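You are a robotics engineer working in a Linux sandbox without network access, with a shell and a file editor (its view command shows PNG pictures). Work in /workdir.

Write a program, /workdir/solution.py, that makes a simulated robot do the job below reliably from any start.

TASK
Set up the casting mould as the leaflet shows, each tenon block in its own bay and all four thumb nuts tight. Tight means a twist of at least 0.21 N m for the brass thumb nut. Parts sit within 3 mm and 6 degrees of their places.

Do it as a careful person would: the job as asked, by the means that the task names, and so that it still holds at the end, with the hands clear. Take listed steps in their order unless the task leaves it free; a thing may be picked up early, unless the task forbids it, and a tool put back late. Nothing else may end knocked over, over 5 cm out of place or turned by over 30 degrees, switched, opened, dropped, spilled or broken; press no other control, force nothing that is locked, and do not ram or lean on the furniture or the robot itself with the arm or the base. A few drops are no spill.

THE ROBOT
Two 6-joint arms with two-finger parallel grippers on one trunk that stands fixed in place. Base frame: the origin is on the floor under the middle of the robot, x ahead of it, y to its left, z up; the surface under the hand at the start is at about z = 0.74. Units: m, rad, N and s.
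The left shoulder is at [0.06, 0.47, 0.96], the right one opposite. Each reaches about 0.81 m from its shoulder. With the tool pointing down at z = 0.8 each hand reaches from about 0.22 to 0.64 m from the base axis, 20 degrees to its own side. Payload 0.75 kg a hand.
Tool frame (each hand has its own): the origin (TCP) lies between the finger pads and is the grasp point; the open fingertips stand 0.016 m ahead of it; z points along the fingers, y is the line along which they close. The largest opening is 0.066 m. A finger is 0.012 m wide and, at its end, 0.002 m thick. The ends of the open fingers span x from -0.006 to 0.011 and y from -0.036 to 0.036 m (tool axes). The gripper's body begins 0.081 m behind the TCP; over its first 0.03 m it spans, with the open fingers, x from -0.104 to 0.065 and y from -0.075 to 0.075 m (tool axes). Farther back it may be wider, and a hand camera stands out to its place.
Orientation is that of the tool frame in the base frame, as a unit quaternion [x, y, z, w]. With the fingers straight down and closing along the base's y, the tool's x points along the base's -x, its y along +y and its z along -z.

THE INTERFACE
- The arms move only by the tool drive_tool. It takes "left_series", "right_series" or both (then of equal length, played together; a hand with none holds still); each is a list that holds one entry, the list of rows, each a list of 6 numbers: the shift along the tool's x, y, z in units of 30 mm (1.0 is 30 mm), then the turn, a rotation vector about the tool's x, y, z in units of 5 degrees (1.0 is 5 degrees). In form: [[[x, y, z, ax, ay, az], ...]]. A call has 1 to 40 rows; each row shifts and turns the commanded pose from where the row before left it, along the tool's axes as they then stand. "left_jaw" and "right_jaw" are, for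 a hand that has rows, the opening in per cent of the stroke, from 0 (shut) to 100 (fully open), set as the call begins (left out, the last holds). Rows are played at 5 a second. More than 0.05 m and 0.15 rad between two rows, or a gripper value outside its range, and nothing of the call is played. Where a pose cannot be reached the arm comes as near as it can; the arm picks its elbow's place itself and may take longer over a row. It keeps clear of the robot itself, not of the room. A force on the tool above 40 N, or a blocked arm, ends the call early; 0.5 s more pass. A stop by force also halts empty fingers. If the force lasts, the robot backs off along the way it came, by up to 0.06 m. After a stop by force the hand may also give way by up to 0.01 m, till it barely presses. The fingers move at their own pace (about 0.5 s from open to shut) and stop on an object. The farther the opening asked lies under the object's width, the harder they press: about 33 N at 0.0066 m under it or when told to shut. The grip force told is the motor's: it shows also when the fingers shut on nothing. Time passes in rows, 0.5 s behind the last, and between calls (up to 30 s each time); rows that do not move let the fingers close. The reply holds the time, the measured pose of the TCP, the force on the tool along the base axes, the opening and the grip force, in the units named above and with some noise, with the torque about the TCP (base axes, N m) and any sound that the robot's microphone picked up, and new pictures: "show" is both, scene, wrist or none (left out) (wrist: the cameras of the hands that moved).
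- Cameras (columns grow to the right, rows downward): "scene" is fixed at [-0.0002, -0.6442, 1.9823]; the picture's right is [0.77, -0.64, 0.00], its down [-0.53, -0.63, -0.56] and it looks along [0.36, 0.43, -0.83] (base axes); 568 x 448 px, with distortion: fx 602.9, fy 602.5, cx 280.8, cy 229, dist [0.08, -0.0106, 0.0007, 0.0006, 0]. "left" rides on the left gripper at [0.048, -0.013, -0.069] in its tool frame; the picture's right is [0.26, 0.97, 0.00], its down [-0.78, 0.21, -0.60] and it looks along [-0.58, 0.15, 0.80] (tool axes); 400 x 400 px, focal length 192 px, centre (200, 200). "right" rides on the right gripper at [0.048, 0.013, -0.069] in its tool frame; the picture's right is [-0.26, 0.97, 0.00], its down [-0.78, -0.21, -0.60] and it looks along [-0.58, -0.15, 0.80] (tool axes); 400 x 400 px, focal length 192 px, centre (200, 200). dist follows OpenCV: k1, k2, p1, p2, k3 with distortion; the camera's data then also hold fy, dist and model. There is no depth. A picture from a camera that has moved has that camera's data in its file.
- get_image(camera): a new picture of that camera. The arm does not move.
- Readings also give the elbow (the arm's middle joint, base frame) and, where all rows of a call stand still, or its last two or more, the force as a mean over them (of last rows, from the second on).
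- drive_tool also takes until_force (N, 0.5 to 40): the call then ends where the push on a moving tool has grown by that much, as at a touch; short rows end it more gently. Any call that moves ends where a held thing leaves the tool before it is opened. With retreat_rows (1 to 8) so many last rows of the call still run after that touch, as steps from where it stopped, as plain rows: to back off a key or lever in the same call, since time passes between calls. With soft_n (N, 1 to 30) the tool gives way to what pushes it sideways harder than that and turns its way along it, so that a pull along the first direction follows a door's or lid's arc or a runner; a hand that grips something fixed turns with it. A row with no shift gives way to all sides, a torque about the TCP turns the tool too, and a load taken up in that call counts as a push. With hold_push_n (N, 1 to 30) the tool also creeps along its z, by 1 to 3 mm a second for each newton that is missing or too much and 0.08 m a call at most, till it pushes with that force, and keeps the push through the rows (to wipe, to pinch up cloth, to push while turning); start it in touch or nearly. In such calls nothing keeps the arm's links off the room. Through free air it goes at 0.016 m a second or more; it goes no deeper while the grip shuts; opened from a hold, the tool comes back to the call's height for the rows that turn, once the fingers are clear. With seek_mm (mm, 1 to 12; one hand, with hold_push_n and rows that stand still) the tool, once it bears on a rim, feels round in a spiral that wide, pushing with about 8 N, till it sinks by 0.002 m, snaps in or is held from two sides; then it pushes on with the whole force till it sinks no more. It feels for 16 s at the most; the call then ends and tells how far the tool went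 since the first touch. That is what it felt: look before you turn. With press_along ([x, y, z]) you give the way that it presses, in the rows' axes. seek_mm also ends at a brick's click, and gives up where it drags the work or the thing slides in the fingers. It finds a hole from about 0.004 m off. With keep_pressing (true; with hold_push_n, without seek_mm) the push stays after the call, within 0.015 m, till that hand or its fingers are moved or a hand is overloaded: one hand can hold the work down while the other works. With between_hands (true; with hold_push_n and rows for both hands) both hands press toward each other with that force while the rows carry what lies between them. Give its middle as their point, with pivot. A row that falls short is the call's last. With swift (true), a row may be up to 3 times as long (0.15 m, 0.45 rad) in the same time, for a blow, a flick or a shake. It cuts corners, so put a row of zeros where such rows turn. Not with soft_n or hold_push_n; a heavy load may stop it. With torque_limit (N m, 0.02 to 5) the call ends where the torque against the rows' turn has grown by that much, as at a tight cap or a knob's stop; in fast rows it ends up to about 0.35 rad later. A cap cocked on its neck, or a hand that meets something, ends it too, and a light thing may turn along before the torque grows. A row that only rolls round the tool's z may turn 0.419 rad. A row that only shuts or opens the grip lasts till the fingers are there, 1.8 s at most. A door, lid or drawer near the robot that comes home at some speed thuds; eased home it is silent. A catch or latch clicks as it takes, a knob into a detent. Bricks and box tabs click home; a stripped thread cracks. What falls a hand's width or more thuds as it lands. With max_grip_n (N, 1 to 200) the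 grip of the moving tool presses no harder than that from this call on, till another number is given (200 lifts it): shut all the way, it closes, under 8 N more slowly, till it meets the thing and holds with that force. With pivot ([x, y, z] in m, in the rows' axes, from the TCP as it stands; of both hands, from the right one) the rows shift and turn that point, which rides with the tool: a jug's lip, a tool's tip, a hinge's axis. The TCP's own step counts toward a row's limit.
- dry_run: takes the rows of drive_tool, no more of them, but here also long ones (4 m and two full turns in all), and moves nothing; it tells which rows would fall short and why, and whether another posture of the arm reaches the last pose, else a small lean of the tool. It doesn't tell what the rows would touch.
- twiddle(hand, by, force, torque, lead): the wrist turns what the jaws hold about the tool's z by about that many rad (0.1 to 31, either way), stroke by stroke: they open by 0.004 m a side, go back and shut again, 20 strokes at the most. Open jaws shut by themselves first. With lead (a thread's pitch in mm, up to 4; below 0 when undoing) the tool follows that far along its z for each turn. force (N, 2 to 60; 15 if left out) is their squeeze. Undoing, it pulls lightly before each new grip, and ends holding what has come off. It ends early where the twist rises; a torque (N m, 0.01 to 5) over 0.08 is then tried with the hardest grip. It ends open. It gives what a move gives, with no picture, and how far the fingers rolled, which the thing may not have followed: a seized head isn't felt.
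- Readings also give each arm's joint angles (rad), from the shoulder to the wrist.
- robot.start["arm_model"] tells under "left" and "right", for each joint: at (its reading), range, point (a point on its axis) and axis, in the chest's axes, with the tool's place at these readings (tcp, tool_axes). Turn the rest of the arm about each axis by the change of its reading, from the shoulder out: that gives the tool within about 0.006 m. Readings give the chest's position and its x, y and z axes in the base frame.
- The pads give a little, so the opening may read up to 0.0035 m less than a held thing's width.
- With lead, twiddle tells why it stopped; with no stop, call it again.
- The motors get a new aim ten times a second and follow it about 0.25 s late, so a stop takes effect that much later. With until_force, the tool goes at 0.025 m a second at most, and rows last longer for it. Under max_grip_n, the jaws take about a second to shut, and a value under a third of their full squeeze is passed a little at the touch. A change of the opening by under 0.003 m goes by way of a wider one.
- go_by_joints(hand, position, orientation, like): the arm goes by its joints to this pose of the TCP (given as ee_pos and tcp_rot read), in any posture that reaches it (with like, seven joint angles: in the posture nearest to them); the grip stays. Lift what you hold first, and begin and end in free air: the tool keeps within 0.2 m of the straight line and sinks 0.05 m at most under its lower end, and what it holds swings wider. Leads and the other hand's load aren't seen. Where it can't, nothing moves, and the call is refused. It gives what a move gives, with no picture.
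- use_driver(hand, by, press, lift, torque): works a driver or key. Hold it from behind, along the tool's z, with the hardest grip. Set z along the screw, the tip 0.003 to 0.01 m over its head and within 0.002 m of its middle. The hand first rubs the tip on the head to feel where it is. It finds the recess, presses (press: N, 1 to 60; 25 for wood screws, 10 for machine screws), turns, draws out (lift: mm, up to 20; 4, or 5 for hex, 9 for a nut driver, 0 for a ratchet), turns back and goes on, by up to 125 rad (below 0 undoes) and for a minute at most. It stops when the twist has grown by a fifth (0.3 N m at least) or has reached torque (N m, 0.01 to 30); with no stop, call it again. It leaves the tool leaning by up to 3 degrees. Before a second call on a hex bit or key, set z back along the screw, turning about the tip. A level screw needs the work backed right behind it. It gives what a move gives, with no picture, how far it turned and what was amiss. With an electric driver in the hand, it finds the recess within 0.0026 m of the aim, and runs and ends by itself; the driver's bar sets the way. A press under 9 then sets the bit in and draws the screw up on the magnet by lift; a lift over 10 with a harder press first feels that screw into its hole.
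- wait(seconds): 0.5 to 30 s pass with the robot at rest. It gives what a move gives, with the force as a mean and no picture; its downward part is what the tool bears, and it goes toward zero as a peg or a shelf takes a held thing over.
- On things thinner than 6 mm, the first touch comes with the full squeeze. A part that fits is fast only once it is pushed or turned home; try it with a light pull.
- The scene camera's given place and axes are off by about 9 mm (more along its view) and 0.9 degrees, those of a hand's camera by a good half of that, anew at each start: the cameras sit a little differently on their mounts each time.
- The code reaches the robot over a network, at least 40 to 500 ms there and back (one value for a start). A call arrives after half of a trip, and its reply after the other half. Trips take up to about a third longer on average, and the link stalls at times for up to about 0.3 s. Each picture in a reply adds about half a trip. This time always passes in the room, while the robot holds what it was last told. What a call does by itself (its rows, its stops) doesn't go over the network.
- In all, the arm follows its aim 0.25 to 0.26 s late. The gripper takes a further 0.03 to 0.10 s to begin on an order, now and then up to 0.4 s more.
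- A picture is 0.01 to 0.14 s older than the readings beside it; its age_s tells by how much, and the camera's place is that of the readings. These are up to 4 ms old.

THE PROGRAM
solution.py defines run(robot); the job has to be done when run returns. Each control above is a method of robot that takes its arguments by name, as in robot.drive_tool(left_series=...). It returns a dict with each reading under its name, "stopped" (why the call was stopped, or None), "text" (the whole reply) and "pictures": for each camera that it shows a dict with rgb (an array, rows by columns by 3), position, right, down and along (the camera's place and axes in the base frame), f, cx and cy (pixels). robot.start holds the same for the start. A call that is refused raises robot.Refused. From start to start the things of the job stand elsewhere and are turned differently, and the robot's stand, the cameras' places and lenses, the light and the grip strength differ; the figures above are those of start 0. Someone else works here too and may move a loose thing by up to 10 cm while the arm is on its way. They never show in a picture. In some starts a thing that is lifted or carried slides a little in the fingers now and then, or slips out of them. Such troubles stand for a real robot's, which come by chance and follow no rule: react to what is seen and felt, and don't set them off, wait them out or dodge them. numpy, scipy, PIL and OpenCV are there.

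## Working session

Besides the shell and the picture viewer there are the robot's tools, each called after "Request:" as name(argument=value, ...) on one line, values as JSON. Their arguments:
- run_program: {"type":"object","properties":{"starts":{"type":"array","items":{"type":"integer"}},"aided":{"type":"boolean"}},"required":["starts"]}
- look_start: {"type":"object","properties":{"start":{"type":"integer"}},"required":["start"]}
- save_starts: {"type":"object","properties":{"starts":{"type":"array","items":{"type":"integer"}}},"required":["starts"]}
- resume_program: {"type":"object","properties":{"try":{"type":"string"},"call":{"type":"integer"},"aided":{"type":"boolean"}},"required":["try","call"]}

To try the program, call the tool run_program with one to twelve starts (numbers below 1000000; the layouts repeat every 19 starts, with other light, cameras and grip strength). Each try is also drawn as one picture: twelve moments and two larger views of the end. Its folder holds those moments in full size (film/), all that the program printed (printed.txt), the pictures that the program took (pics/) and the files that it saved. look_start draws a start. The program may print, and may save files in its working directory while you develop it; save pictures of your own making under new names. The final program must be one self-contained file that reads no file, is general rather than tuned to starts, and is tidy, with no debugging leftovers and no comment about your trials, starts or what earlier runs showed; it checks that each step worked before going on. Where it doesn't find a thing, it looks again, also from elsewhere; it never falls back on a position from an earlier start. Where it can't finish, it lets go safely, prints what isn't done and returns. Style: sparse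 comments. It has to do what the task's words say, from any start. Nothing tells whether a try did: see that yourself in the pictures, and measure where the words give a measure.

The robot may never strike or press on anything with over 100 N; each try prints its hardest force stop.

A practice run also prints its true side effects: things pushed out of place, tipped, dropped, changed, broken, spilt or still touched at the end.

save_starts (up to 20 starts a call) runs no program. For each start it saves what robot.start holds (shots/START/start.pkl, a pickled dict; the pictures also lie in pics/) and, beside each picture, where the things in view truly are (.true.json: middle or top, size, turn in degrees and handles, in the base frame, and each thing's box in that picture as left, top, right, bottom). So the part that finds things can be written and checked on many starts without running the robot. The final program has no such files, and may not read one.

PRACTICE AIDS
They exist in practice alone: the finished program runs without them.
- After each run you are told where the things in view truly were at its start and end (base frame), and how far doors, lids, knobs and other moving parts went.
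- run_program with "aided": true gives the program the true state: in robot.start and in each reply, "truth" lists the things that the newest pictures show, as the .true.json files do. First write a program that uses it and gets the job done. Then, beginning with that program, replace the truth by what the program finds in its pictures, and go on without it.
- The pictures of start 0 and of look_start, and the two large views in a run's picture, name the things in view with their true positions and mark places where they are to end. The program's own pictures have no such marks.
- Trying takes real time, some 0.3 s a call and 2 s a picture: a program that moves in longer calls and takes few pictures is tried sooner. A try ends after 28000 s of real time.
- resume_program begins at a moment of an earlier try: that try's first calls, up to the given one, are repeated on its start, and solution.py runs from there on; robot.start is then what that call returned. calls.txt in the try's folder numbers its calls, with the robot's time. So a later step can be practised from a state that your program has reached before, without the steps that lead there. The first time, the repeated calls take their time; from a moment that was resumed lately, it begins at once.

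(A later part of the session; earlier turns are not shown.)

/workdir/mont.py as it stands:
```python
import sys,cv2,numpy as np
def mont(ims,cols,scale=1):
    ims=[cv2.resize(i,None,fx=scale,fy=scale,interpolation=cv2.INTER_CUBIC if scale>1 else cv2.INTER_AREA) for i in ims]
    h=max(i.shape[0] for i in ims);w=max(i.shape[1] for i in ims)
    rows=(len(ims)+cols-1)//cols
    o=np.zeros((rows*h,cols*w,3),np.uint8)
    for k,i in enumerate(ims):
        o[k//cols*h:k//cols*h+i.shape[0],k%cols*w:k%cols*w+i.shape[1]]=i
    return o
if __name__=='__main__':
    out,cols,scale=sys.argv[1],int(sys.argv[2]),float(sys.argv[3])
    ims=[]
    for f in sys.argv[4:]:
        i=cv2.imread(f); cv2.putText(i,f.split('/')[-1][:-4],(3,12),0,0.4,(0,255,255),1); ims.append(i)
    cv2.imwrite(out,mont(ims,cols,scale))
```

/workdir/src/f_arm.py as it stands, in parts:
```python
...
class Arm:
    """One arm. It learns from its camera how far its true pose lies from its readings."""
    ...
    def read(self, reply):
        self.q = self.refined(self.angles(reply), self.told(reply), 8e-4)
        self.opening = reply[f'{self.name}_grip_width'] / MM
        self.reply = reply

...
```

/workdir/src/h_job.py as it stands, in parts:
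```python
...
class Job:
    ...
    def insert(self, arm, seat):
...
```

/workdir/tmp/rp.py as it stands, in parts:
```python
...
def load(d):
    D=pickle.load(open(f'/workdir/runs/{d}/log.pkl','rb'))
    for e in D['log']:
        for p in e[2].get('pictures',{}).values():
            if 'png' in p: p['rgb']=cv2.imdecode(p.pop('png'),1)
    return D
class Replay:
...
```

```bash
cd /workdir && cat runs/012_start3/trace.txt | cut -c1-170; cat dev.py tmp/rp.py
```

```text
40 t49 survey [9, 9] [1, 1, 1, 2, 4, 2, 4, 4]
40 t49 plan blue tenon block [-146.0, -360.0, 11.0] tilt18 right c2.4 lean3 [-0.0, 0.0, -0.0] stop
42 t65  look#0 cam0.55 drift [-0.1, -0.0, 0.1]
42 t65  confirm True fit0.56 [1.0, -0.9, -3.1][-0.4, 0.5, -0.1]
44 t70  land [np.float64(1.8), np.float64(0.7)]
48 t75  look#1 cam0.50 drift [0.0, 0.1, 0.0] held0.56 [0.0, -0.9, -0.7][-0.6, -0.7, -0.3] at [-143.6, -363.3, 51.9] w30.7
48 t75  taken [-0.4, -0.9, -1.2][-0.6, -0.8, -0.3]
48 t75 put down
50 t80  look#2 cam0.51 drift [-0.0, 0.0, 0.0] held0.59 [-0.1, -0.1, 0.5][0.3, 0.3, 0.2] at [-226.2, -117.1, 27.9] w30.7
52 t84  land [np.float64(2.9), np.float64(0.5)]
56 t89 plan blue tenon block [-224.0, -119.0, 4.0] tilt0 left c0.2 lean20 [0.0, -0.0, -0.0] direct
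59 t98  look#3 cam0.52 drift [-0.1, 0.0, -0.2]
59 t98  confirm True fit0.56 [-1.1, -0.4, -0.3][-0.1, -0.0, 0.2]
60 t100  land [np.float64(1.1)]
64 t105  look#4 cam0.50 drift [-0.1, -0.0, -0.2] held0.46 [-2.7, 0.7, -0.4][0.2, -3.0, -0.5] at [-222.7, -120.4, 48.6] w44.0
64 t105  taken [-4.7, 0.7, -1.7][0.2, -3.2, -0.5]
64 t105 insert blue tenon block at (46, 47) mm on the plate
66 t109  look#5 cam0.76 drift [0.2, -0.0, 0.0] held0.40 [-5.9, -0.7, 5.9][0.1, -3.6, -0.2] at [55.1, 48.3, 53.7] w44.0
72 t120  land [np.float64(2.4), np.float64(2.9), np.float64(1.5), np.float64(0.5), np.float64(0.9), np.float64(1.5)]
73 t120  look#6 cam0.69 drift [0.3, 0.1, 0.0] held0.42 [-0.1, -0.4, -0.1][0.0, -0.1, -0.0] at [47.1, 46.4, 43.4] w44.0
79 t131  land [np.float64(2.0), np.float64(1.2), np.float64(1.2), np.float64(1.2), np.float64(1.8), np.float64(1.5)]
80 t131  look#7 cam0.66 drift [0.2, -0.0, 0.1] held0.42 [-0.1, -0.1, -0.1][0.0, 0.0, 0.1] at [46.1, 48.6, 39.9] w44.0
86 t142  land [np.float64(1.6), np.float64(1.3), np.float64(0.9), np.float64(1.3), np.float64(1.9), np.float64(1.4)]
87 t142  look#8 cam0.66 drift [0.1, 0.1, -0.1] held0.43 [-0.1, 0.2, -0.1][-0.0, -0.0, 0.0] at [45.2, 48.6, 42.6] w44.0
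88 t144  height -0.5/4 xy [0.8, -1.2]
89 t144  look#9 cam0.62 drift [0.1, 0.1, 0.1] held0.40 [6.4, 0.2, -4.5][-0.1, -14.3, -0.1] at [39.3, 46.5, 35.8] w44.0
89 t144  height 1.9/4 xy [-6.7, -0.4]
93 t149  look#10 cam0.69 drift [-0.2, -0.1, -0.1]
93 t149 plan green tenon block [-185.0, -224.0, 4.0] tilt0 right c1.3 lean40 [10.0, -0.0, 7.0] direct
96 t156  look#11 cam0.50 drift [0.0, -0.0, 0.1]
96 t156  confirm True fit0.35 [0.0, 0.9, -0.0][-0.2, -0.0, -0.4]
98 t160  land [np.float64(3.5), np.float64(0.9)]
103 t166  look#12 cam0.45 drift [-0.1, -0.0, -0.0] held0.48 [-0.8, -0.1, 1.1][0.2, -1.3, -0.1] at [-187.3, -225.3, 44.4] w31.0
103 t166  taken [-0.2, -0.1, 0.3][0.2, -1.2, -0.1]
103 t166 insert green tenon block at (0, 47) mm on the plate
105 t170  look#13 cam0.70 drift [0.0, 0.1, 0.1] held0.50 [-0.8, -0.5, 1.1][0.3, -0.2, -0.1] at [-0.5, 47.4, 56.6] w31.0
111 t181  land [np.float64(3.4), np.float64(2.9), np.float64(0.5), np.float64(1.1), np.float64(0.5), np.float64(1.0)]
112 t181  look#14 cam0.67 drift [-0.2, 0.1, 0.1] held0.54 [0.1, 0.1, 0.5][-0.1, 0.3, -0.2] at [0.5, 47.8, 41.1] w31.0
118 t192  land [np.float64(0.9), np.float64(1.2), np.float64(1.0), np.float64(1.7), np.float64(1.1), np.float64(2.5)]
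119 t192  look#15 cam0.70 drift [-0.3, -0.0, -0.2] held0.50 [0.8, 0.5, -1.2][-0.1, -0.0, 0.2] at [-0.7, 45.3, 40.5] w31.0
125 t203  land [np.float64(0.7), np.float64(1.1), np.float64(0.5), np.float64(0.5), np.float64(1.1), np.float64(2.4)]
126 t203  look#16 cam0.68 drift [-0.1, -0.0, 0.1] held0.53 [-0.8, -0.6, 1.1][0.1, -0.1, -0.3] at [1.2, 48.6, 42.3] w31.0
127 t205  height -3.0/4 xy [-0.3, 0.3]
128 t205  look#17 cam0.65 drift [-0.1, -0.0, 0.1] held0.58 [0.3, 0.1, 0.3][-0.3, 1.4, 0.0] at [-0.1, 47.5, 30.8] w31.0
128 t205  height -2.6/4 xy [-0.1, 0.6]
132 t209  look#18 cam0.63 drift [-0.2, 0.1, -0.1]
132 t209 plan red tenon block [2.0, -422.0, 4.0] tilt0 right c1.0 lean30 [10.0, -0.0, 7.0] direct
134 t214  look#19 cam0.45 drift [-0.0, 0.1, 0.0]
134 t214  confirm True fit0.45 [0.8, 0.7, -0.2][-0.0, -0.0, 1.1]
137 t220  land [np.float64(5.7), np.float64(1.8), np.float64(0.3)]
141 t225  look#20 cam0.44 drift [-0.0, 0.2, 0.0] held0.61 [0.7, 0.2, 0.8][0.0, -0.5, -0.1] at [3.3, -422.4, 46.8] w30.8
141 t225  taken [1.1, 0.2, 1.0][0.0, -0.7, -0.1]
141 t225 insert red tenon block at (-46, 47) mm on the plate
143 t230  look#21 cam0.61 drift [-0.2, 0.1, -0.0] held0.66 [-0.2, -0.7, 1.9][-0.0, 0.6, -0.2] at [-49.4, 51.4, 57.8] w30.8
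148 t240  land [np.float64(3.1), np.float64(1.1), np.float64(0.9), np.float64(1.1), np.float64(0.4)]
149 t240  look#22 cam0.65 drift [-0.2, -0.1, 0.2] held0.66 [-0.0, -0.2, 0.5][-0.1, 0.6, -0.2] at [-46.9, 46.8, 40.4] w30.8
155 t251  land [np.float64(2.3), np.float64(1.9), np.float64(1.0), np.float64(1.2), np.float64(0.5), np.float64(1.1)]
156 t251  look#23 cam0.63 drift [-0.0, 0.0, 0.1] held0.67 [0.1, 0.0, -0.1][-0.0, 0.1, -0.1] at [-45.6, 47.9, 42.6] w30.8
162 t262  land [np.float64(2.4), np.float64(1.4), np.float64(1.9), np.float64(1.2), np.float64(0.7), np.float64(1.3)]
163 t262  look#24 cam0.65 drift [-0.0, 0.1, 0.2] held0.69 [-0.1, -0.0, 0.0][0.0, -0.2, 0.0] at [-47.0, 46.0, 39.8] w30.8
164 t263  height 0.6/4 xy [1.8, 0.7]
165 t263  look#25 cam0.67 drift [0.1, -0.1, -0.0] held0.68 [-0.0, -0.0, -0.0][0.1, -0.1, 0.0] at [-44.1, 47.1, 34.5] w30.8
165 t263  height 0.6/4 xy [1.9, 0.1]
169 t268  look#26 cam0.59 drift [-0.4, 0.2, -0.1]
169 t268 plan end wall [86.0, 255.0, 23.0] tilt0 left c2.2 lean0 [0.0, -0.0, 8.0] stop
172 t282  look#27 cam0.60 drift [0.4, -0.4, 0.1]
172 t282  confirm True fit0.48 [-0.2, -0.6, 0.1][0.0, 0.0, -0.1]
174 t287  land [np.float64(1.3), np.float64(0.7)]
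178 t292  look#28 cam0.57 drift [0.2, -0.1, -0.0] held0.54 [-1.1, 0.1, -0.3][-0.0, -0.4, 0.1] at [84.9, 255.1, 65.4] w15.1
178 t292  taken [-0.1, 0.1, -1.0][-0.0, -0.5, 0.1]
178 t292 put down
180 t297  look#29 cam0.49 drift [0.3, -0.0, 0.1] held0.60 [0.2, 0.1, -0.5][0.2, 0.5, -0.0] at [-228.2, -43.0, 35.0] w15.1
181 t299  land [np.float64(1.2)]
185 t304 plan end wall [-225.0, -41.0, 11.0] tilt0 right c0.1 lean10 [-0.0, 0.0, 8.0] direct
188 t313  look#30 cam0.53 drift [-0.1, 0.2, 0.1]
188 t313  confirm True fit0.57 [0.1, 1.4, 0.2][0.1, 0.2, 0.2]
191 t319  land [np.float64(1.2), np.float64(1.4), np.float64(1.1)]
195 t324  look#31 cam0.52 drift [-0.1, 0.2, -0.0] held0.51 [0.4, -0.2, 0.2][-0.3, -0.1, -0.0] at [-223.7, -40.6, 51.8] w15.2
195 t324  taken [-0.4, -0.2, 1.0][-0.3, -0.3, -0.0]
195 t324 insert end wall at (0, -83) mm on the plate
197 t330  look#32 cam0.51 drift [-0.0, -0.2, -0.0] held0.45 [-0.3, -0.0, -0.2][-0.1, -0.3, -0.1] at [1.1, -85.4, 63.7] w15.2
203 t341  land [np.float64(2.0), np.float64(1.7), np.float64(1.3), np.float64(1.0), np.float64(2.2), np.float64(1.7)]
204 t341  look#33 cam0.38 drift [0.0, -0.1, -0.3] held0.47 [-0.0, -0.1, 0.0][0.2, -0.1, -0.1] at [-1.1, -82.1, 48.7] w15.2
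210 t352  land [np.float64(0.9), np.float64(1.2), np.float64(1.6), np.float64(0.9), np.float64(2.9), np.float64(1.1)]
211 t352  look#34 cam0.42 drift [-0.1, -0.2, -0.2] held0.45 [0.1, -0.0, 0.1][-0.2, 0.2, 0.1] at [1.0, -83.6, 49.9] w15.2
217 t364  land [np.float64(1.8), np.float64(0.8), np.float64(0.7), np.float64(1.0), np.float64(0.8), np.float64(2.2)]
218 t364  look#35 cam0.46 drift [0.0, -0.3, -0.1] held0.44 [-0.0, -0.0, -0.0][0.1, -0.2, -0.2] at [-0.6, -84.1, 45.8] w15.2
219 t366  height -0.7/4 xy [1.0, -0.4]
220 t366  look#36 cam0.40 drift [-0.0, -0.3, 0.1] held0.48 [0.0, -0.1, 0.1][0.1, -0.0, 0.0] at [1.0, -83.4, 40.1] w15.2
220 t366  height -0.4/4 xy [1.0, -0.4]
224 t370  look#37 cam0.54 drift [-0.2, -0.2, -0.2]
224 t370 plan end wall [133.0, 255.0, 23.0] tilt0 left c0.6 lean10 [8.0, -0.0, 15.0] direct
227 t378  look#38 cam0.45 drift [-0.2, -0.1, 0.3]
227 t378  confirm True fit0.48 [-0.1, -0.4, 0.0][-0.0, -0.0, -0.2]
229 t382  land [np.float64(3.9), np.float64(0.7)]
234 t387  look#39 cam0.66 drift [0.1, -0.0, 0.0] held0.55 [-1.4, 0.1, -0.5][0.2, -0.2, -0.4] at [133.4, 254.9, 64.8] w15.5
234 t387  taken [-0.3, 0.1, -1.5][0.2, -0.2, -0.4]
234 t387 insert end wall at (0, 83) mm on the plate
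236 t391  look#40 cam0.41 drift [-0.0, -0.1, -0.0] held0.46 [-0.2, 0.1, 0.4][0.4, -0.1, 0.2] at [-2.8, 84.6, 61.5] w15.5
242 t402  land [np.float64(2.3), np.float64(2.6), np.float64(2.5), np.float64(2.6), np.float64(2.2), np.float64(1.2)]
243 t402  look#41 cam0.32 drift [-0.1, 0.2, -0.0] held0.49 [0.1, 0.0, -0.0][-0.0, 0.0, -0.0] at [0.5, 84.4, 49.5] w15.4
249 t414  land [np.float64(1.3), np.float64(2.1), np.float64(1.3), np.float64(1.6), np.float64(2.0), np.float64(1.3)]
250 t414  look#42 cam0.48 drift [-0.0, -0.0, -0.1] held0.51 [0.0, 0.1, 0.0][0.0, 0.0, -0.1] at [0.8, 82.5, 49.9] w15.4
256 t425  land [np.float64(0.7), np.float64(0.8), np.float64(1.2), np.float64(3.0), np.float64(2.8), np.float64(1.2)]
257 t425  look#43 cam0.56 drift [0.0, 0.1, -0.0] held0.52 [-0.0, 0.0, -0.0][-0.0, 0.0, -0.1] at [0.5, 82.3, 49.4] w15.4
258 t427  height 1.2/4 xy [0.3, -1.3]
259 t427  look#44 cam0.56 drift [-0.3, 0.0, -0.2] held0.55 [-0.3, 0.2, -0.3][-0.6, -1.2, 0.0] at [0.2, 82.4, 42.4] w15.4
259 t427  height 3.3/4 xy [0.2, -0.6]
261 t429  look#45 cam0.38 drift [0.0, -0.0, -0.2] held0.54 [0.0, -0.1, -0.0][0.1, 0.1, -0.0] at [2.4, 83.0, 54.5] w15.4
267 t440  land [np.float64(0.7), np.float64(1.0), np.float64(1.6), np.float64(0.6), np.float64(0.5), np.float64(1.1)]
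268 t440  look#46 cam0.43 drift [-0.0, 0.2, -0.2] held0.54 [0.0, 0.0, 0.0][0.0, -0.0, -0.0] at [0.2, 84.4, 48.2] w15.4
274 t451  land [np.float64(2.1), np.float64(2.8), np.float64(2.4), np.float64(1.9), np.float64(0.9), np.float64(1.0)]
275 t451  look#47 cam0.50 drift [0.0, 0.2, -0.0] held0.54 [-0.0, 0.0, 0.0][-0.0, 0.0, -0.0] at [-1.1, 83.3, 48.2] w15.4
281 t462  land [np.float64(1.1), np.float64(2.3), np.float64(1.6), np.float64(1.0), np.float64(3.6), np.float64(2.8)]
282 t462  look#48 cam0.55 drift [0.0, 0.1, -0.1] held0.55 [-0.0, -0.0, 0.0][0.1, 0.0, -0.0] at [1.7, 81.3, 51.2] w15.4
283 t464  height 2.1/4 xy [2.2, -0.9]
283 t464  wiggle
284 t469  height 2.5/4 xy [2.8, -0.7]
284 t469  wiggle
285 t474  height 2.6/4 xy [3.3, -0.4]
287 t476  look#49 cam0.42 drift [-0.1, 0.0, 0.2] held0.52 [-0.2, -0.1, -0.0][-0.1, -0.7, 0.1] at [1.9, 84.4, 55.9] w15.4
293 t487  land [np.float64(1.5), np.float64(0.5), np.float64(0.8), np.float64(1.4), np.float64(2.1), np.float64(1.8)]
294 t487  look#50 cam0.52 drift [0.2, 0.0, -0.1] held0.55 [0.0, 0.1, -0.1][0.0, 0.0, -0.1] at [1.6, 82.9, 50.3] w15.4
300 t498  land [np.float64(1.3), np.float64(0.9), np.float64(0.6), np.float64(0.7), np.float64(1.4), np.float64(1.7)]
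301 t498  look#51 cam0.43 drift [-0.0, 0.1, -0.0] held0.54 [-0.0, -0.0, -0.0][0.0, 0.0, 0.0] at [1.0, 84.2, 49.9] w15.4
307 t510  land [np.float64(1.5), np.float64(1.2), np.float64(0.6), np.float64(0.8), np.float64(1.0), np.float64(1.1)]
308 t510  look#52 cam0.50 drift [0.2, 0.3, 0.1] held0.54 [0.0, 0.0, -0.0][0.0, 0.0, -0.0] at [-0.4, 83.4, 49.6] w15.4
309 t512  height 4.8/4 xy [1.3, -3.3]
309 t512  wiggle
310 t517  height 5.1/4 xy [1.8, -3.6]
310 t517  wiggle
311 t522  height 5.0/4 xy [1.3, -2.6]
313 t524  look#53 cam0.27 drift [-0.0, 0.0, -0.0] held0.51 [0.2, -0.0, -0.0][0.1, 0.9, -0.1] at [-0.1, 83.4, 55.4] w15.4
319 t535  land [np.float64(1.1), np.float64(0.8), np.float64(1.2), np.float64(0.7), np.float64(0.9), np.float64(1.9)]
320 t535  look#54 cam0.44 drift [-0.1, 0.1, -0.1] held0.53 [0.0, 0.0, 0.0][-0.0, -0.0, 0.0] at [-1.7, 84.2, 48.3] w15.4
326 t546  land [np.float64(1.7), np.float64(1.2), np.float64(0.8), np.float64(0.6), np.float64(3.1), np.float64(2.2)]
327 t546  look#55 cam0.42 drift [0.0, 0.1, -0.1] held0.54 [-0.0, 0.0, -0.0][0.0, 0.0, 0.0] at [1.8, 83.8, 49.2] w15.4
333 t557  land [np.float64(2.3), np.float64(1.1), np.float64(0.7), np.float64(1.1), np.float64(1.4), np.float64(0.6)]
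334 t557  look#56 cam0.52 drift [-0.1, -0.0, -0.1] held0.54 [0.0, -0.0, -0.0][0.0, 0.0, 0.0] at [-0.2, 82.9, 48.8] w15.4
335 t559  height -0.8/4 xy [-0.1, -0.8]
336 t559  look#57 cam0.54 drift [-0.2, 0.2, -0.1] held0.55 [0.0, 0.1, 0.2][-0.2, 0.2, 0.1] at [-0.2, 82.9, 40.2] w15.4
336 t559  height -0.3/4 xy [-0.2, -0.1]
340 t564  look#58 cam0.56 drift [0.0, -0.1, 0.1]
340 t564 plan bay wall [-53.0, 256.0, 21.0] tilt0 left c2.3 lean30 [-46.0, -0.0, 14.0] direct
342 t577  look#59 cam0.54 drift [0.3, 0.0, 0.3]
342 t577  confirm True fit0.49 [-0.1, 0.1, -0.0][-0.0, -0.0, -0.1]
344 t581  land [np.float64(1.4), np.float64(0.5)]
348 t585  look#60 cam0.59 drift [0.2, -0.2, 0.2] held0.65 [-0.0, 0.1, -0.7][0.1, 0.4, -0.2] at [-53.0, 255.2, 68.3] w9.0
348 t585  taken [-0.3, 0.1, -2.4][0.1, 0.4, -0.2]
348 t585 insert bay wall at (69, 0) mm on the plate
350 t594  look#61 cam0.58 drift [-0.1, 0.1, 0.1] held0.72 [-5.3, 1.1, 3.9][0.2, -1.5, 0.3] at [73.0, 6.2, 103.0] w9.0
356 t605  land [np.float64(4.7), np.float64(2.3), np.float64(3.3), np.float64(2.1), np.float64(1.5), np.float64(1.6)]
357 t605  look#62 cam0.61 drift [-0.3, 0.0, 0.0] held0.72 [-0.7, -0.1, -0.4][0.2, 0.5, -0.0] at [70.8, 0.8, 91.0] w9.0
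363 t616  land [np.float64(0.8), np.float64(2.0), np.float64(1.2), np.float64(1.1), np.float64(1.3), np.float64(1.1)]
364 t616  look#63 cam0.61 drift [-0.3, 0.1, 0.1] held0.72 [-0.1, -0.0, 0.2][0.1, -0.3, -0.0] at [71.0, 0.7, 88.6] w9.0
370 t627  land [np.float64(1.8), np.float64(1.1), np.float64(2.3), np.float64(2.0), np.float64(1.3), np.float64(0.6)]
371 t627  look#64 cam0.61 drift [0.0, 0.0, -0.0] held0.73 [-0.0, -0.0, -0.0][0.1, 0.1, -0.0] at [71.0, 1.1, 89.7] w9.0
372 t629  height 34.4/42 xy [-0.8, -3.5]
373 t629  look#65 cam0.64 drift [-0.2, -0.1, 0.3] held0.73 [0.3, -0.1, -0.3][0.1, 0.3, -0.0] at [69.2, -2.3, 77.4] w9.0
373 t629  height 35.7/42 xy [0.3, -2.3]
378 t636  look#66 cam0.46 drift [-0.8, -0.4, 0.6]
378 t636 plan bay wall [-98.0, 256.0, 21.0] tilt0 left c0.6 lean20 [-12.0, -0.0, 7.0] direct
380 t643  look#67 cam0.54 drift [0.3, -0.0, 0.3]
380 t643  confirm True fit0.56 [-0.0, 0.0, -0.0][-0.0, 0.0, 0.2]
382 t647  land [np.float64(2.7), np.float64(0.9)]
386 t652  look#68 cam0.59 drift [0.1, 0.0, 0.2] held0.66 [5.6, -0.6, -5.5][0.1, 2.5, -0.8] at [-99.2, 258.7, 71.0] w8.9
386 t652  taken [5.1, -0.6, -5.2][0.1, 2.2, -0.8]
386 t652 insert bay wall at (23, 0) mm on the plate
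388 t660  look#69 cam0.40 drift [-0.3, 0.1, 0.9] held0.67 [-0.0, -0.1, -0.5][0.0, 0.6, -0.1] at [28.5, 1.3, 109.1] w8.9
394 t672  land [np.float64(6.6), np.float64(3.1), np.float64(1.1), np.float64(0.7), np.float64(2.4), np.float64(2.3)]
395 t672  look#70 cam0.36 drift [-0.3, 0.1, 0.7] held0.64 [-1.1, 0.2, 3.1][-0.0, -7.8, 0.2] at [26.1, 1.5, 87.8] w8.9
401 t683  land [np.float64(1.7), np.float64(2.2), np.float64(2.3), np.float64(0.8), np.float64(0.7), np.float64(0.5)]
402 t683  look#71 cam0.38 drift [-0.4, 0.1, 0.7] held0.72 [-0.6, -0.1, -0.6][-0.3, -4.8, 0.3] at [23.8, 1.7, 88.8] w8.9
408 t694  land [np.float64(1.4), np.float64(1.6), np.float64(0.8), np.float64(0.9), np.float64(0.6), np.float64(1.2)]
409 t694  look#72 cam0.40 drift [-0.2, 0.0, 0.7] held0.69 [0.2, -0.0, 0.4][0.0, -1.1, -0.1] at [24.5, -0.2, 89.9] w8.9
410 t697  height 35.3/42 xy [-0.6, -3.5]
411 t697  look#73 cam0.37 drift [-0.3, 0.2, 0.7] held0.67 [-2.6, 0.1, 1.6][-0.3, -10.9, 0.3] at [23.3, -1.1, 74.8] w9.0
411 t697  height 47.8/42 xy [0.3, -1.1]
413 t698  look#74 cam0.42 drift [-0.8, -0.1, 0.5] held0.64 [0.3, 0.0, 0.8][-0.0, -1.4, 0.0] at [24.7, 4.0, 91.9] w8.9
419 t710  land [np.float64(2.6), np.float64(1.6), np.float64(0.5), np.float64(1.4), np.float64(1.2), np.float64(0.4)]
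420 t710  look#75 cam0.41 drift [-0.6, -0.0, 0.6] held0.64 [-0.1, -0.1, -0.3][0.2, -0.6, -0.2] at [24.5, 1.7, 89.0] w8.9
426 t721  land [np.float64(1.9), np.float64(1.4), np.float64(1.4), np.float64(0.9), np.float64(0.7), np.float64(0.8)]
427 t721  look#76 cam0.42 drift [-0.6, 0.0, 0.6] held0.64 [0.3, -0.1, 0.2][0.1, -1.0, -0.2] at [24.7, 0.8, 89.2] w8.9
433 t732  land [np.float64(1.3), np.float64(1.3), np.float64(1.3), np.float64(0.9), np.float64(1.0), np.float64(1.5)]
434 t732  look#77 cam0.40 drift [-0.6, -0.0, 0.5] held0.65 [-0.5, 0.0, -0.0][-0.1, -1.5, -0.3] at [23.5, 2.4, 87.6] w8.9
435 t734  height 34.1/42 xy [-1.9, -1.9]
436 t734  look#78 cam0.37 drift [-0.4, 0.1, 0.3] held0.76 [-10.7, 2.0, 7.9][-0.2, -12.5, 1.1] at [20.5, 1.5, 61.9] w9.0
436 t734  height 38.3/42 xy [-2.5, 1.5]
438 t737  look#79 cam0.47 drift [-0.8, -0.0, 0.4] held0.68 [-0.3, 0.0, 0.2][0.1, -0.4, 0.0] at [25.5, 3.1, 91.4] w8.9
442 t744  land [np.float64(2.4), np.float64(1.4), np.float64(1.1), np.float64(0.3)]
443 t744  look#80 cam0.48 drift [-0.6, 0.1, 0.2] held0.71 [0.1, -0.0, 0.2][0.1, -0.1, -0.1] at [24.4, 1.3, 89.4] w8.9
449 t756  land [np.float64(0.8), np.float64(1.3), np.float64(1.7), np.float64(0.5), np.float64(0.5), np.float64(0.7)]
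450 t756  look#81 cam0.47 drift [-0.8, 0.0, 0.2] held0.71 [-0.1, -0.0, 0.1][0.2, 0.1, 0.0] at [24.4, 0.5, 89.6] w8.9
456 t767  land [np.float64(1.8), np.float64(2.3), np.float64(0.8), np.float64(1.3), np.float64(0.8), np.float64(1.1)]
457 t767  look#82 cam0.47 drift [-0.8, 0.0, 0.4] held0.70 [-0.1, 0.0, 0.2][0.1, 0.1, -0.1] at [24.7, 0.8, 90.7] w8.9
458 t769  height 35.4/42 xy [-0.3, -1.5]
459 t769  look#83 cam0.43 drift [-0.8, 0.1, 0.4] held0.72 [-0.3, -0.1, -0.4][0.2, -2.0, -0.0] at [24.1, 0.3, 77.7] w9.0
459 t769  height 36.8/42 xy [1.1, 0.3]
464 t775  look#84 cam0.54 drift [-0.6, 0.1, 0.2]
464 t775 plan bay wall [37.0, 256.0, 21.0] tilt0 left c0.3 lean10 [12.0, -0.0, 7.0] direct
466 t782  look#85 cam0.47 drift [-0.4, 0.0, 0.2]
466 t782  confirm True fit0.60 [-0.6, -0.2, 0.0][0.0, -0.0, -0.2]
469 t788  land [np.float64(3.4), np.float64(1.8), np.float64(0.4)]
473 t792  look#86 cam0.58 drift [-0.3, -0.0, 0.1] held0.63 [-0.6, -0.1, -3.5][-0.2, 1.2, -0.6] at [35.5, 258.7, 66.4] w9.2
473 t792  taken [-0.5, -0.1, -3.5][-0.2, 1.2, -0.6]
473 t792 insert bay wall at (-23, 0) mm on the plate
475 t796  look#87 cam0.36 drift [-0.4, 0.3, 0.2] held0.65 [0.1, 0.0, -0.4][-0.0, 0.2, -0.1] at [-20.9, 1.8, 107.1] w9.2
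481 t807  land [np.float64(4.0), np.float64(0.7), np.float64(1.5), np.float64(0.9), np.float64(0.8), np.float64(0.6)]
482 t807  look#88 cam0.36 drift [-0.8, -0.1, 0.3] held0.68 [0.0, -0.2, -0.9][-0.1, 1.8, -0.1] at [-24.9, 1.6, 89.1] w9.1
488 t818  land [np.float64(1.2), np.float64(0.7), np.float64(0.8), np.float64(1.8), np.float64(1.1), np.float64(1.3)]
489 t818  look#89 cam0.38 drift [-0.7, 0.1, 0.1] held0.69 [0.0, -0.0, 0.0][-0.0, 0.1, -0.0] at [-22.9, 1.6, 90.1] w9.1
495 t829  land [np.float64(1.2), np.float64(1.3), np.float64(1.2), np.float64(4.4), np.float64(1.5), np.float64(3.6)]
496 t829  look#90 cam0.35 drift [-0.6, -0.1, 0.1] held0.72 [0.3, -0.2, 0.7][-0.5, 6.5, 0.4] at [-23.3, 4.0, 82.7] w9.1
497 t832  height 42.5/42 xy [-0.3, -1.8]
497 t832  wiggle
498 t837  height 44.3/42 xy [-0.3, -2.5]
498 t837  wiggle
499 t842  height 42.5/42 xy [0.2, -2.4]
501 t844  look#91 cam0.51 drift [-0.2, 0.1, 0.0] held0.69 [-1.4, -0.9, -1.9][0.9, -1.9, 0.2] at [-25.4, 0.0, 99.7] w9.1
503 t848  land [np.float64(3.5), np.float64(0.4)]
504 t848  look#92 cam0.55 drift [-0.5, 0.4, 0.1] held0.70 [0.8, 0.6, 1.2][-0.8, 1.1, -0.0] at [-23.2, 2.2, 88.0] w9.1
510 t859  land [np.float64(0.9), np.float64(2.4), np.float64(1.5), np.float64(1.9), np.float64(0.8), np.float64(2.1)]
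511 t859  look#93 cam0.47 drift [-0.2, 0.4, -0.2] held0.73 [0.1, 0.0, 0.2][0.3, -0.0, -0.3] at [-22.0, 0.7, 90.2] w9.2
517 t870  land [np.float64(3.4), np.float64(1.3), np.float64(1.3), np.float64(0.9), np.float64(0.8), np.float64(1.8)]
518 t870  look#94 cam0.52 drift [-0.2, 0.3, -0.1] held0.71 [0.0, -0.1, 0.1][0.2, 0.9, 0.0] at [-25.2, 0.3, 89.5] w9.1
519 t872  height 36.1/42 xy [-1.8, -4.1]
520 t872  look#95 cam0.53 drift [-0.1, 0.3, 0.4] held0.53 [-2.1, 0.3, 4.6][-1.0, 9.1, 0.4] at [-25.3, -6.0, 75.0] w9.2
520 t872  height 45.6/42 xy [-2.3, -6.0]
522 t874  look#96 cam0.49 drift [-0.3, 0.3, 0.0] held0.50 [2.6, -0.4, -1.4][0.2, 1.2, 0.2] at [-23.8, 6.3, 93.5] w9.1
528 t885  land [np.float64(1.2), np.float64(1.5), np.float64(1.4), np.float64(0.9), np.float64(1.2), np.float64(2.1)]
529 t885  look#97 cam0.45 drift [-0.1, 0.7, -0.0] held0.51 [0.3, -0.0, -0.1][-0.1, 0.3, 0.1] at [-25.2, 2.4, 87.7] w9.1
535 t896  land [np.float64(1.9), np.float64(1.3), np.float64(2.7), np.float64(1.3), np.float64(0.8), np.float64(0.4)]
536 t896  look#98 cam0.46 drift [0.1, 0.3, 0.0] held0.49 [-0.5, -0.4, -1.1][0.0, -0.8, 0.4] at [-24.0, 1.4, 89.8] w9.1
542 t908  land [np.float64(3.0), np.float64(2.6), np.float64(1.0), np.float64(2.5), np.float64(1.6), np.float64(4.6)]
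543 t908  look#99 cam0.48 drift [0.1, 0.7, -0.1] held0.46 [0.6, 0.2, 0.5][-0.1, 0.8, -0.2] at [-20.4, 1.2, 91.6] w9.1
544 t910  height 34.0/42 xy [1.4, 1.4]
545 t910  look#100 cam0.35 drift [0.3, 0.6, 0.0] held0.49 [-3.0, 1.5, 1.2][-0.3, -7.0, -1.0] at [-20.8, -0.2, 76.7] w9.2
545 t910  height 42.7/42 xy [2.2, -0.3]
547 t912  look#101 cam0.49 drift [-0.3, 0.0, -0.0] held0.56 [2.4, -0.1, -1.6][0.1, -0.5, 0.1] at [-27.3, 2.1, 100.3] w9.1
553 t923  land [np.float64(4.2), np.float64(1.4), np.float64(0.8), np.float64(1.0), np.float64(0.7), np.float64(0.9)]
554 t923  look#102 cam0.51 drift [-0.1, 0.0, -0.1] held0.57 [0.3, -0.1, -0.2][-0.1, 0.6, 0.1] at [-23.8, 1.1, 88.5] w9.1
556 t927  land [np.float64(1.2), np.float64(0.3)]
557 t927  look#103 cam0.52 drift [-0.1, 0.3, -0.2] held0.65 [1.3, -0.1, -0.8][-0.0, -0.1, 0.1] at [-23.8, 3.0, 89.6] w9.1
563 t938  land [np.float64(1.5), np.float64(1.6), np.float64(1.1), np.float64(0.8), np.float64(1.9), np.float64(2.1)]
564 t938  look#104 cam0.52 drift [-0.1, 0.3, -0.1] held0.63 [0.0, -0.0, -0.1][-0.0, 0.1, 0.0] at [-23.2, -0.1, 89.3] w9.1
565 t941  height 35.2/42 xy [0.1, -0.6]
566 t941  look#105 cam0.46 drift [-0.2, 0.2, -0.0] held0.65 [-0.2, 0.3, -0.5][0.0, -3.8, -0.2] at [-23.6, 0.7, 77.9] w9.1
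566 t941  height 40.8/42 xy [-0.7, 0.7]
568 t942  look#106 cam0.51 drift [-0.1, 0.1, 0.1] held0.70 [-0.6, -0.2, -0.8][0.0, -0.8, 0.2] at [-23.0, 1.5, 100.5] w9.1
574 t954  land [np.float64(1.7), np.float64(1.0), np.float64(1.3), np.float64(1.1), np.float64(2.7), np.float64(1.1)]
575 t954  look#107 cam0.49 drift [-0.2, 0.2, 0.2] held0.68 [-1.0, 0.1, 0.5][-0.0, 0.9, -0.1] at [-23.3, 0.6, 86.9] w9.1
581 t965  land [np.float64(0.9), np.float64(2.0), np.float64(2.0), np.float64(2.3), np.float64(1.8), np.float64(2.7)]
582 t965  look#108 cam0.48 drift [-0.0, 0.0, -0.2] held0.68 [0.8, -0.1, -0.2][0.0, 0.7, 0.2] at [-24.1, -0.2, 89.6] w9.1
588 t976  land [np.float64(1.3), np.float64(1.7), np.float64(0.9), np.float64(1.1), np.float64(2.8), np.float64(3.6)]
589 t976  look#109 cam0.51 drift [-0.1, 0.1, -0.2] held0.62 [0.2, 0.1, 0.7][-0.0, 1.4, -0.2] at [-25.9, -1.1, 89.0] w9.1
590 t978  height 33.3/42 xy [-1.5, -2.4]
591 t978  look#110 cam0.49 drift [-0.2, -0.0, 0.0] held0.60 [0.2, 0.4, -0.6][-0.0, -6.3, -0.5] at [-24.8, -0.5, 75.4] w9.2
591 t978  height 39.4/42 xy [-1.8, -0.5]
593 t980  look#111 cam0.52 drift [-0.1, -0.1, 0.2] held0.62 [0.1, 0.0, 0.2][0.0, -0.0, -0.0] at [-24.9, 0.8, 94.2] w9.1
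593 t980 TROUBLE the bay wall does not go in
593 t980 Traceback (most recent call last):
  File "solution.py", line 1956, in session
    try: body(job)
         ~~~~^^^^^
  File "solution.py", line 1964, in body
    for seat in step: job.fill(seat)
                      ~~~~~~~~^^^^^^
  File "solution.py", line 1904, in fill
    self.insert(plan.arm, seat)
    ~~~~~~~~~~~^^^^^^^^^^^^^^^^
  File "solution.py", line 1930, in g
    r=f(s,*a,**k)
  File "solution.py", line 1897, in insert
    raise Trouble(f'the {kind.name} does not go in')
<run_path>.Trouble: the bay wall does not go in

import glob,pickle,json,time,sys
for _f in sorted(glob.glob('/workdir/src/[a-z]_*.py')): exec(compile(open(_f).read(),_f,'exec'))
from mont import mont
np.set_printoptions(suppress=True,linewidth=200,precision=3)
def draw(view,bodies,scene,scale=2,gamma=.75,crop=None):
    im=(255*(view.rgb[:,:,::-1]/255)**gamma).astype(np.uint8)
    im=cv2.resize(im,None,fx=scale,fy=scale,interpolation=cv2.INTER_CUBIC)
    e=Edges(view,bodies,scene,4).search(3)
    fit=(e.score*np.exp(-.5*(e.offset/.8)**2)).max(1) if len(e.pixel) else []
    for p,f in zip(e.pixel,fit):
        cv2.circle(im,tuple(np.round(((p+.5)*scale-.5)*8).astype(int)),8,(0,255,0) if f>.25 else (255,0,255),-1,cv2.LINE_AA,3)
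    if crop is not None: x,y,w,h=crop;im=im[int(y*scale):int((y+h)*scale),int(x*scale):int((x+w)*scale)]
    return im
import sys;sys.path.insert(0,'/workdir/tmp')
from c4 import *
def load(d):
    D=pickle.load(open(f'/workdir/runs/{d}/log.pkl','rb'))
    for e in D['log']:
        for p in e[2].get('pictures',{}).values():
            if 'png' in p: p['rgb']=cv2.imdecode(p.pop('png'),1)
    return D
class Replay:
    class Refused(Exception): pass
    def __init__(s,D): s.log=D['log'];s.start=D['start'];s.i=0
    def __getattr__(s,n):
        def f(**k):
            e=s.log[s.i];s.i+=1
            assert e[0]==n,(s.i,e[0],n)
            return e[2]
        return f
def unpack(d):
    v=Sight(dict(rgb=cv2.imdecode(d['png'],1),f=d['focus'][0],fy=d['focus'][1],cx=d['centre'][0]+.5,cy=d['centre'][1]+.5,dist=d['dist'],right=[1,0,0],down=[0,1,0],along=[0,0,1],position=[0,0,0]))
    v.T=d['T'];v.q=d['q'];v.opening=d['opening'];v.hand=[Body(fingers(d['opening']),d['hand'][0])] if d['hand'] else []
    return v
```

```bash
cd /workdir && export OPENBLAS_NUM_THREADS=1 && cat > tmp/q1.py <<'E'
import sys;sys.path.insert(0,'/workdir/tmp')
from rp import *
D=load('012_start3')
R=Replay(D);A=[Arm(R,n) for n in ('left','right')]
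for i,(n,k,c,tag,st) in enumerate(D['log'][:-1]):
    if n!='drive_tool':continue
    a=0 if 'left_series' in k else 1
    A[a].read(c)
    aim=D['log'][i+1][4][a][0]
    if 234<=i<=282 or 410<i<435: print(i,'%.1f'%c['time'],len(k[A[a].name+'_series'][0]),'aim',(aim*1e3).round(1),'q-aim',((A[a].q-aim)*1e3).round(1),c[A[a].name+'_wrist_force'])
E
python3 tmp/q1.py
```

```text
234 391.3 16 aim [-745.6  718.8 1138.   102.3 1108.7 -767.9] q-aim [ 2.  39.7  6.1 -5.5  4.3  7.9] [16.6, -15.8, -5.1]
236 393.4 6 aim [-748.   776.5 1144.9  101.2 1078.5 -781.7] q-aim [ 3.   7.   2.5 -2.1  2.5 -0.3] [0.8, -1.9, 3.6]
237 395.3 6 aim [-747.2  774.8 1143.7  106.1 1079.7 -778.3] q-aim [-0.2 10.8  1.7  3.2  9.9 -1.8] [-6.6, 6.0, 2.6]
238 397.1 6 aim [-744.5  771.4 1144.1  102.9 1074.  -776.4] q-aim [ 3.   7.9  5.   6.9  3.3 -4.2] [2.0, -1.0, 3.8]
239 398.9 6 aim [-746.5  773.  1141.6   99.3 1078.2 -774.1] q-aim [ 1.9 10.7  2.  -3.7  3.1 -1.4] [3.2, -1.8, 2.8]
240 400.7 6 aim [-746.   771.1 1143.5  107.  1079.2 -775.8] q-aim [ 4.3  6.4  9.   2.8 -4.2 -1.4] [2.1, -1.2, 4.2]
241 402.5 6 aim [-747.8  774.2 1138.2  103.4 1085.2 -776.2] q-aim [5.9 7.6 5.3 1.2 1.2 0.3] [1.7, -0.9, 4.8]
243 404.7 6 aim [-749.2  774.6 1139.   102.8 1081.8 -775.9] q-aim [ 5.1  4.9  7.6 -0.1 -2.5  4.1] [1.1, -0.9, 3.0]
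244 406.4 6 aim [-748.8  776.7 1137.6  103.9 1084.2 -779.2] q-aim [ 3.8 13.8 -0.8  1.3  9.8  2.9] [-6.0, 7.1, 1.5]
245 408.2 6 aim [-747.7  770.  1144.   103.  1074.8 -779. ] q-aim [ 3.  16.8 -6.1  1.7 10.5 -1.9] [-6.7, 7.0, 1.5]
246 410.1 6 aim [-746.9  766.2 1149.6  102.5 1072.4 -775. ] q-aim [ 6.3 13.2  1.2 -1.6  6.8  4.8] [-9.1, 8.0, 0.8]
247 411.9 6 aim [-749.4  768.3 1144.8  105.  1074.8 -779.6] q-aim [ 3.  12.5 -2.8  4.7  6.7  0.9] [1.5, -0.4, 3.5]
248 413.7 6 aim [-747.2  769.3 1147.1  100.5 1075.4 -777.4] q-aim [ 3.  14.5 -8.9  3.9 10.1  1.4] [1.4, -1.3, 3.6]
250 415.8 6 aim [-747.1  766.8 1154.6  101.4 1071.2 -776.7] q-aim [ 4.5 11.2 -6.1 -0.5  8.3  1.1] [1.7, -1.4, 3.9]
251 417.6 6 aim [-748.2  769.1 1153.5  104.9 1072.1 -776.4] q-aim [  2.4  14.8 -10.7   3.2  12.3   4. ] [-0.4, -1.2, 4.4]
252 419.4 6 aim [-746.8  766.7 1156.9  102.7 1069.1 -778.7] q-aim [ 2.  13.6 -9.2  6.1 13.8 -4.1] [-0.1, 0.0, 3.1]
253 421.2 6 aim [-746.2  767.2 1156.4   99.8 1067.3 -772.7] q-aim [ 0.9  9.7  3.1 -3.3  1.4 -2.8] [2.2, -1.7, 2.7]
254 423.1 6 aim [-745.2  770.4 1146.4  106.8 1076.8 -772.5] q-aim [ 2.5  9.4  0.8  5.9  9.1 -2.4] [-0.3, 1.3, 3.0]
255 425.0 6 aim [-746.3  771.3 1146.3  100.9 1072.6 -772.9] q-aim [ 2.1 11.8 -4.5  2.5  9.6 -1. ] [1.5, -0.6, 3.7]
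257 427.0 5 aim [-746.3  787.4 1159.4  108.1 1044.9 -778.2] q-aim [ 1.2  4.6 -8.1 -3.  16.2  2.5] [0.6, -1.0, 11.8]
259 428.6 4 aim [-729.1  735.  1115.2   75.1 1108.7 -740.8] q-aim [-3.8 49.3  7.4  4.1 -4.9 -8.7] [3.5, -2.6, -9.8]
261 430.7 6 aim [-738.9  774.4 1140.2   80.6 1082.1 -754.7] q-aim [ 1.6 15.9 -7.2  4.  12.5 -3.6] [-5.0, 5.0, 1.9]
262 432.5 6 aim [-738.5  770.8 1143.2   79.7 1079.6 -752.9] q-aim [ 3.  12.   2.4 -0.2  3.1  5.2] [-6.5, 6.3, 1.8]
263 434.4 6 aim [-739.6  773.1 1136.1   82.9 1086.6 -759.6] q-aim [ 1.9 11.9 -6.5  4.9 11.7 -2.3] [1.7, -0.8, 4.2]
264 436.1 6 aim [-738.9  773.7 1141.8   79.4 1081.1 -754.9] q-aim [ 2.2 12.9 -5.8  4.3 13.  -0.5] [-0.1, 0.2, 4.0]
265 438.0 6 aim [-739.   773.1 1142.4   79.2 1079.  -755.4] q-aim [ 3.8 11.3 -5.   0.9 11.   0.5] [1.9, -1.5, 4.3]
266 439.8 6 aim [-740.3  774.2 1141.8   81.9 1080.2 -756.3] q-aim [ 4.4 12.9 -4.9  3.8 11.3 -0. ] [2.2, -0.6, 3.4]
268 441.8 6 aim [-740.9  774.7 1138.3   78.8 1082.6 -754.6] q-aim [ 3.1 13.8 -3.2  5.1 16.4 -0.2] [-6.7, 6.1, 1.8]
269 443.6 6 aim [-740.   773.8 1136.9   77.4 1078.5 -754.4] q-aim [ 4.1 11.5 -1.6  0.1  3.4  1.6] [1.2, -1.0, 4.5]
270 445.4 6 aim [-740.6  775.5 1135.3   81.1 1088.1 -755.8] q-aim [  2.8  12.9 -11.9  -4.7  17.3  -1.2] [0.7, -1.7, 4.2]
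271 447.2 6 aim [-739.7  774.7 1143.3   85.7 1078.9 -753.8] q-aim [ 2.1 13.4 -9.5  6.6 14.3 -2.6] [1.7, -0.4, 2.9]
272 449.0 6 aim [-739.   774.1 1142.9   77.6 1079.5 -752.3] q-aim [  4.5  14.4 -11.4   2.5  14.7   2.4] [0.8, 1.2, 3.7]
273 450.9 6 aim [-740.7  773.2 1144.4   79.2 1079.2 -756. ] q-aim [ 2.5 13.6 -8.   4.5 14.4 -2.6] [-2.5, 2.2, 2.9]
275 452.9 6 aim [-739.5  773.4 1143.    77.7 1078.6 -752.1] q-aim [ 3.7 14.8 -9.9  1.  12.6  4.7] [1.3, -0.9, 3.7]
276 454.7 6 aim [-740.2  772.5 1144.    80.3 1080.  -757.3] q-aim [ 3.3 11.1  3.1  3.1  5.8  0.7] [2.9, -1.5, 3.1]
277 456.5 6 aim [-740.1  775.3 1133.8   79.1 1085.7 -755.1] q-aim [ 3.6 11.2 -7.2  3.  14.5 -1.4] [1.2, -0.8, 4.0]
278 458.3 6 aim [-740.3  775.8 1140.    78.9 1080.  -753. ] q-aim [ 4.1 11.8 -6.4  5.1 13.4  3. ] [-0.1, 1.0, 3.1]
279 460.1 6 aim [-740.7  775.4 1140.6   77.2 1079.7 -756.1] q-aim [ 5.3 10.9  7.4  1.1  7.2  6.7] [-12.3, 12.1, -0.3]
280 462.0 6 aim [-741.8  776.  1129.7   80.  1084.6 -759.7] q-aim [ 5.9 14.8 -9.8 -1.4 15.7  7.2] [1.0, -0.6, 3.8]
282 463.9 5 aim [-742.7  790.8 1150.2   87.2 1052.2 -764.2] q-aim [ 7.5  4.8 -8.1 -4.1 13.3  8.1] [-0.8, 1.6, 9.3]
411 698.5 5 aim [ -557.    782.2  1151.3  -844.4   876.3 -1667.5] q-aim [ 3.  45.9 -8.4 14.9 12.1 -5. ] [19.2, -12.1, -6.2]
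413 700.6 6 aim [ -557.4   821.2  1173.2  -894.2   856.4 -1613.7] q-aim [ 8.6  6.8 -4.7 13.5 10.  -8.4] [-0.1, 0.4, 4.9]
414 702.4 6 aim [ -559.1   827.2  1163.4  -894.6   862.9 -1616.6] q-aim [  9.4  10.2 -12.4  15.   13.7 -16.4] [0.8, 1.9, 6.4]
415 704.2 6 aim [ -560.1   825.6  1167.7  -895.9   861.3 -1610.9] q-aim [  7.9   7.5  -8.3  13.7   9.  -12.7] [3.6, -0.8, 5.3]
416 706.0 6 aim [ -559.1   827.5  1165.2  -895.2   864.7 -1612.6] q-aim [  8.7   6.4  -7.3  12.1  15.4 -14.8] [-0.6, 0.7, 5.9]
417 707.8 6 aim [ -559.6   828.7  1164.   -893.7   860.3 -1611.3] q-aim [  8.8   4.4  -3.    8.2   7.3 -10.6] [-3.9, 4.3, 6.5]
418 709.6 6 aim [ -559.7   830.6  1160.3  -890.3   865.8 -1614.4] q-aim [  8.3   6.   -6.7  15.   10.3 -16.9] [-0.9, 1.9, 6.6]
420 711.7 6 aim [ -557.2   833.   1163.   -908.    866.6 -1595.3] q-aim [  9.1  11.3 -17.3  20.6  14.9 -16.4] [4.9, -0.5, 6.3]
421 713.5 6 aim [ -557.5   827.8  1173.7  -917.2   861.6 -1591.3] q-aim [  7.3   7.2  -9.1  20.2  11.8 -16.8] [-8.7, 6.8, 6.2]
422 715.4 6 aim [ -556.1   830.1  1169.3  -918.8   863.1 -1590.2] q-aim [  6.1   6.6  -5.5  13.    6.6 -17.4] [0.9, 1.5, 4.8]
423 717.2 6 aim [ -554.8   831.   1165.6  -913.3   867.6 -1589.5] q-aim [  7.9   4.5  -0.6   9.3   7.4 -12.4] [-0.2, 0.7, 5.4]
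424 719.0 6 aim [ -556.1   832.9  1160.9  -909.3   867.8 -1593.3] q-aim [  6.3   6.1  -5.1  18.8   9.4 -16.2] [2.6, -0.4, 5.9]
425 720.8 6 aim [ -555.    832.   1163.5  -916.    866.3 -1591.1] q-aim [  7.    5.   -1.8  12.6   5.4 -14.7] [1.9, 0.0, 5.2]
427 723.0 6 aim [ -550.3   833.4  1170.8  -941.4   867.4 -1561.2] q-aim [  4.6   6.   -8.1  18.5   6.4 -22.5] [3.1, 0.0, 5.9]
428 724.8 6 aim [ -548.5   832.8  1175.4  -945.4   867.1 -1555.1] q-aim [ 5.5  2.  -1.1 13.3  5.7 -8.8] [-6.8, 4.4, 6.3]
429 726.6 6 aim [ -548.8   835.8  1170.7  -942.    867.7 -1564.8] q-aim [  7.2   4.9  -5.3  14.9   6.8 -12.4] [4.1, -1.6, 6.5]
430 728.5 6 aim [ -550.2   834.1  1173.1  -942.6   866.9 -1563.9] q-aim [  5.8   9.8 -16.1  24.4  12.2 -22.2] [-0.4, 1.2, 4.9]
431 730.4 6 aim [ -549.4   829.9  1182.2  -950.4   862.5 -1555.9] q-aim [  6.3   6.9  -6.8  12.1   6.5 -17.7] [-8.9, 6.1, 5.7]
432 732.2 6 aim [ -549.6   831.3  1176.6  -942.1   866.1 -1557.9] q-aim [  7.6   7.3  -4.8  13.4   8.8 -11.8] [-5.2, 4.3, 4.9]
434 734.5 7 aim [ -550.9   859.3  1177.7  -962.6   845.4 -1530.4] q-aim [  2.9   4.6  -9.3  18.6  13.8 -16.9] [-9.0, 5.5, 7.3]
```

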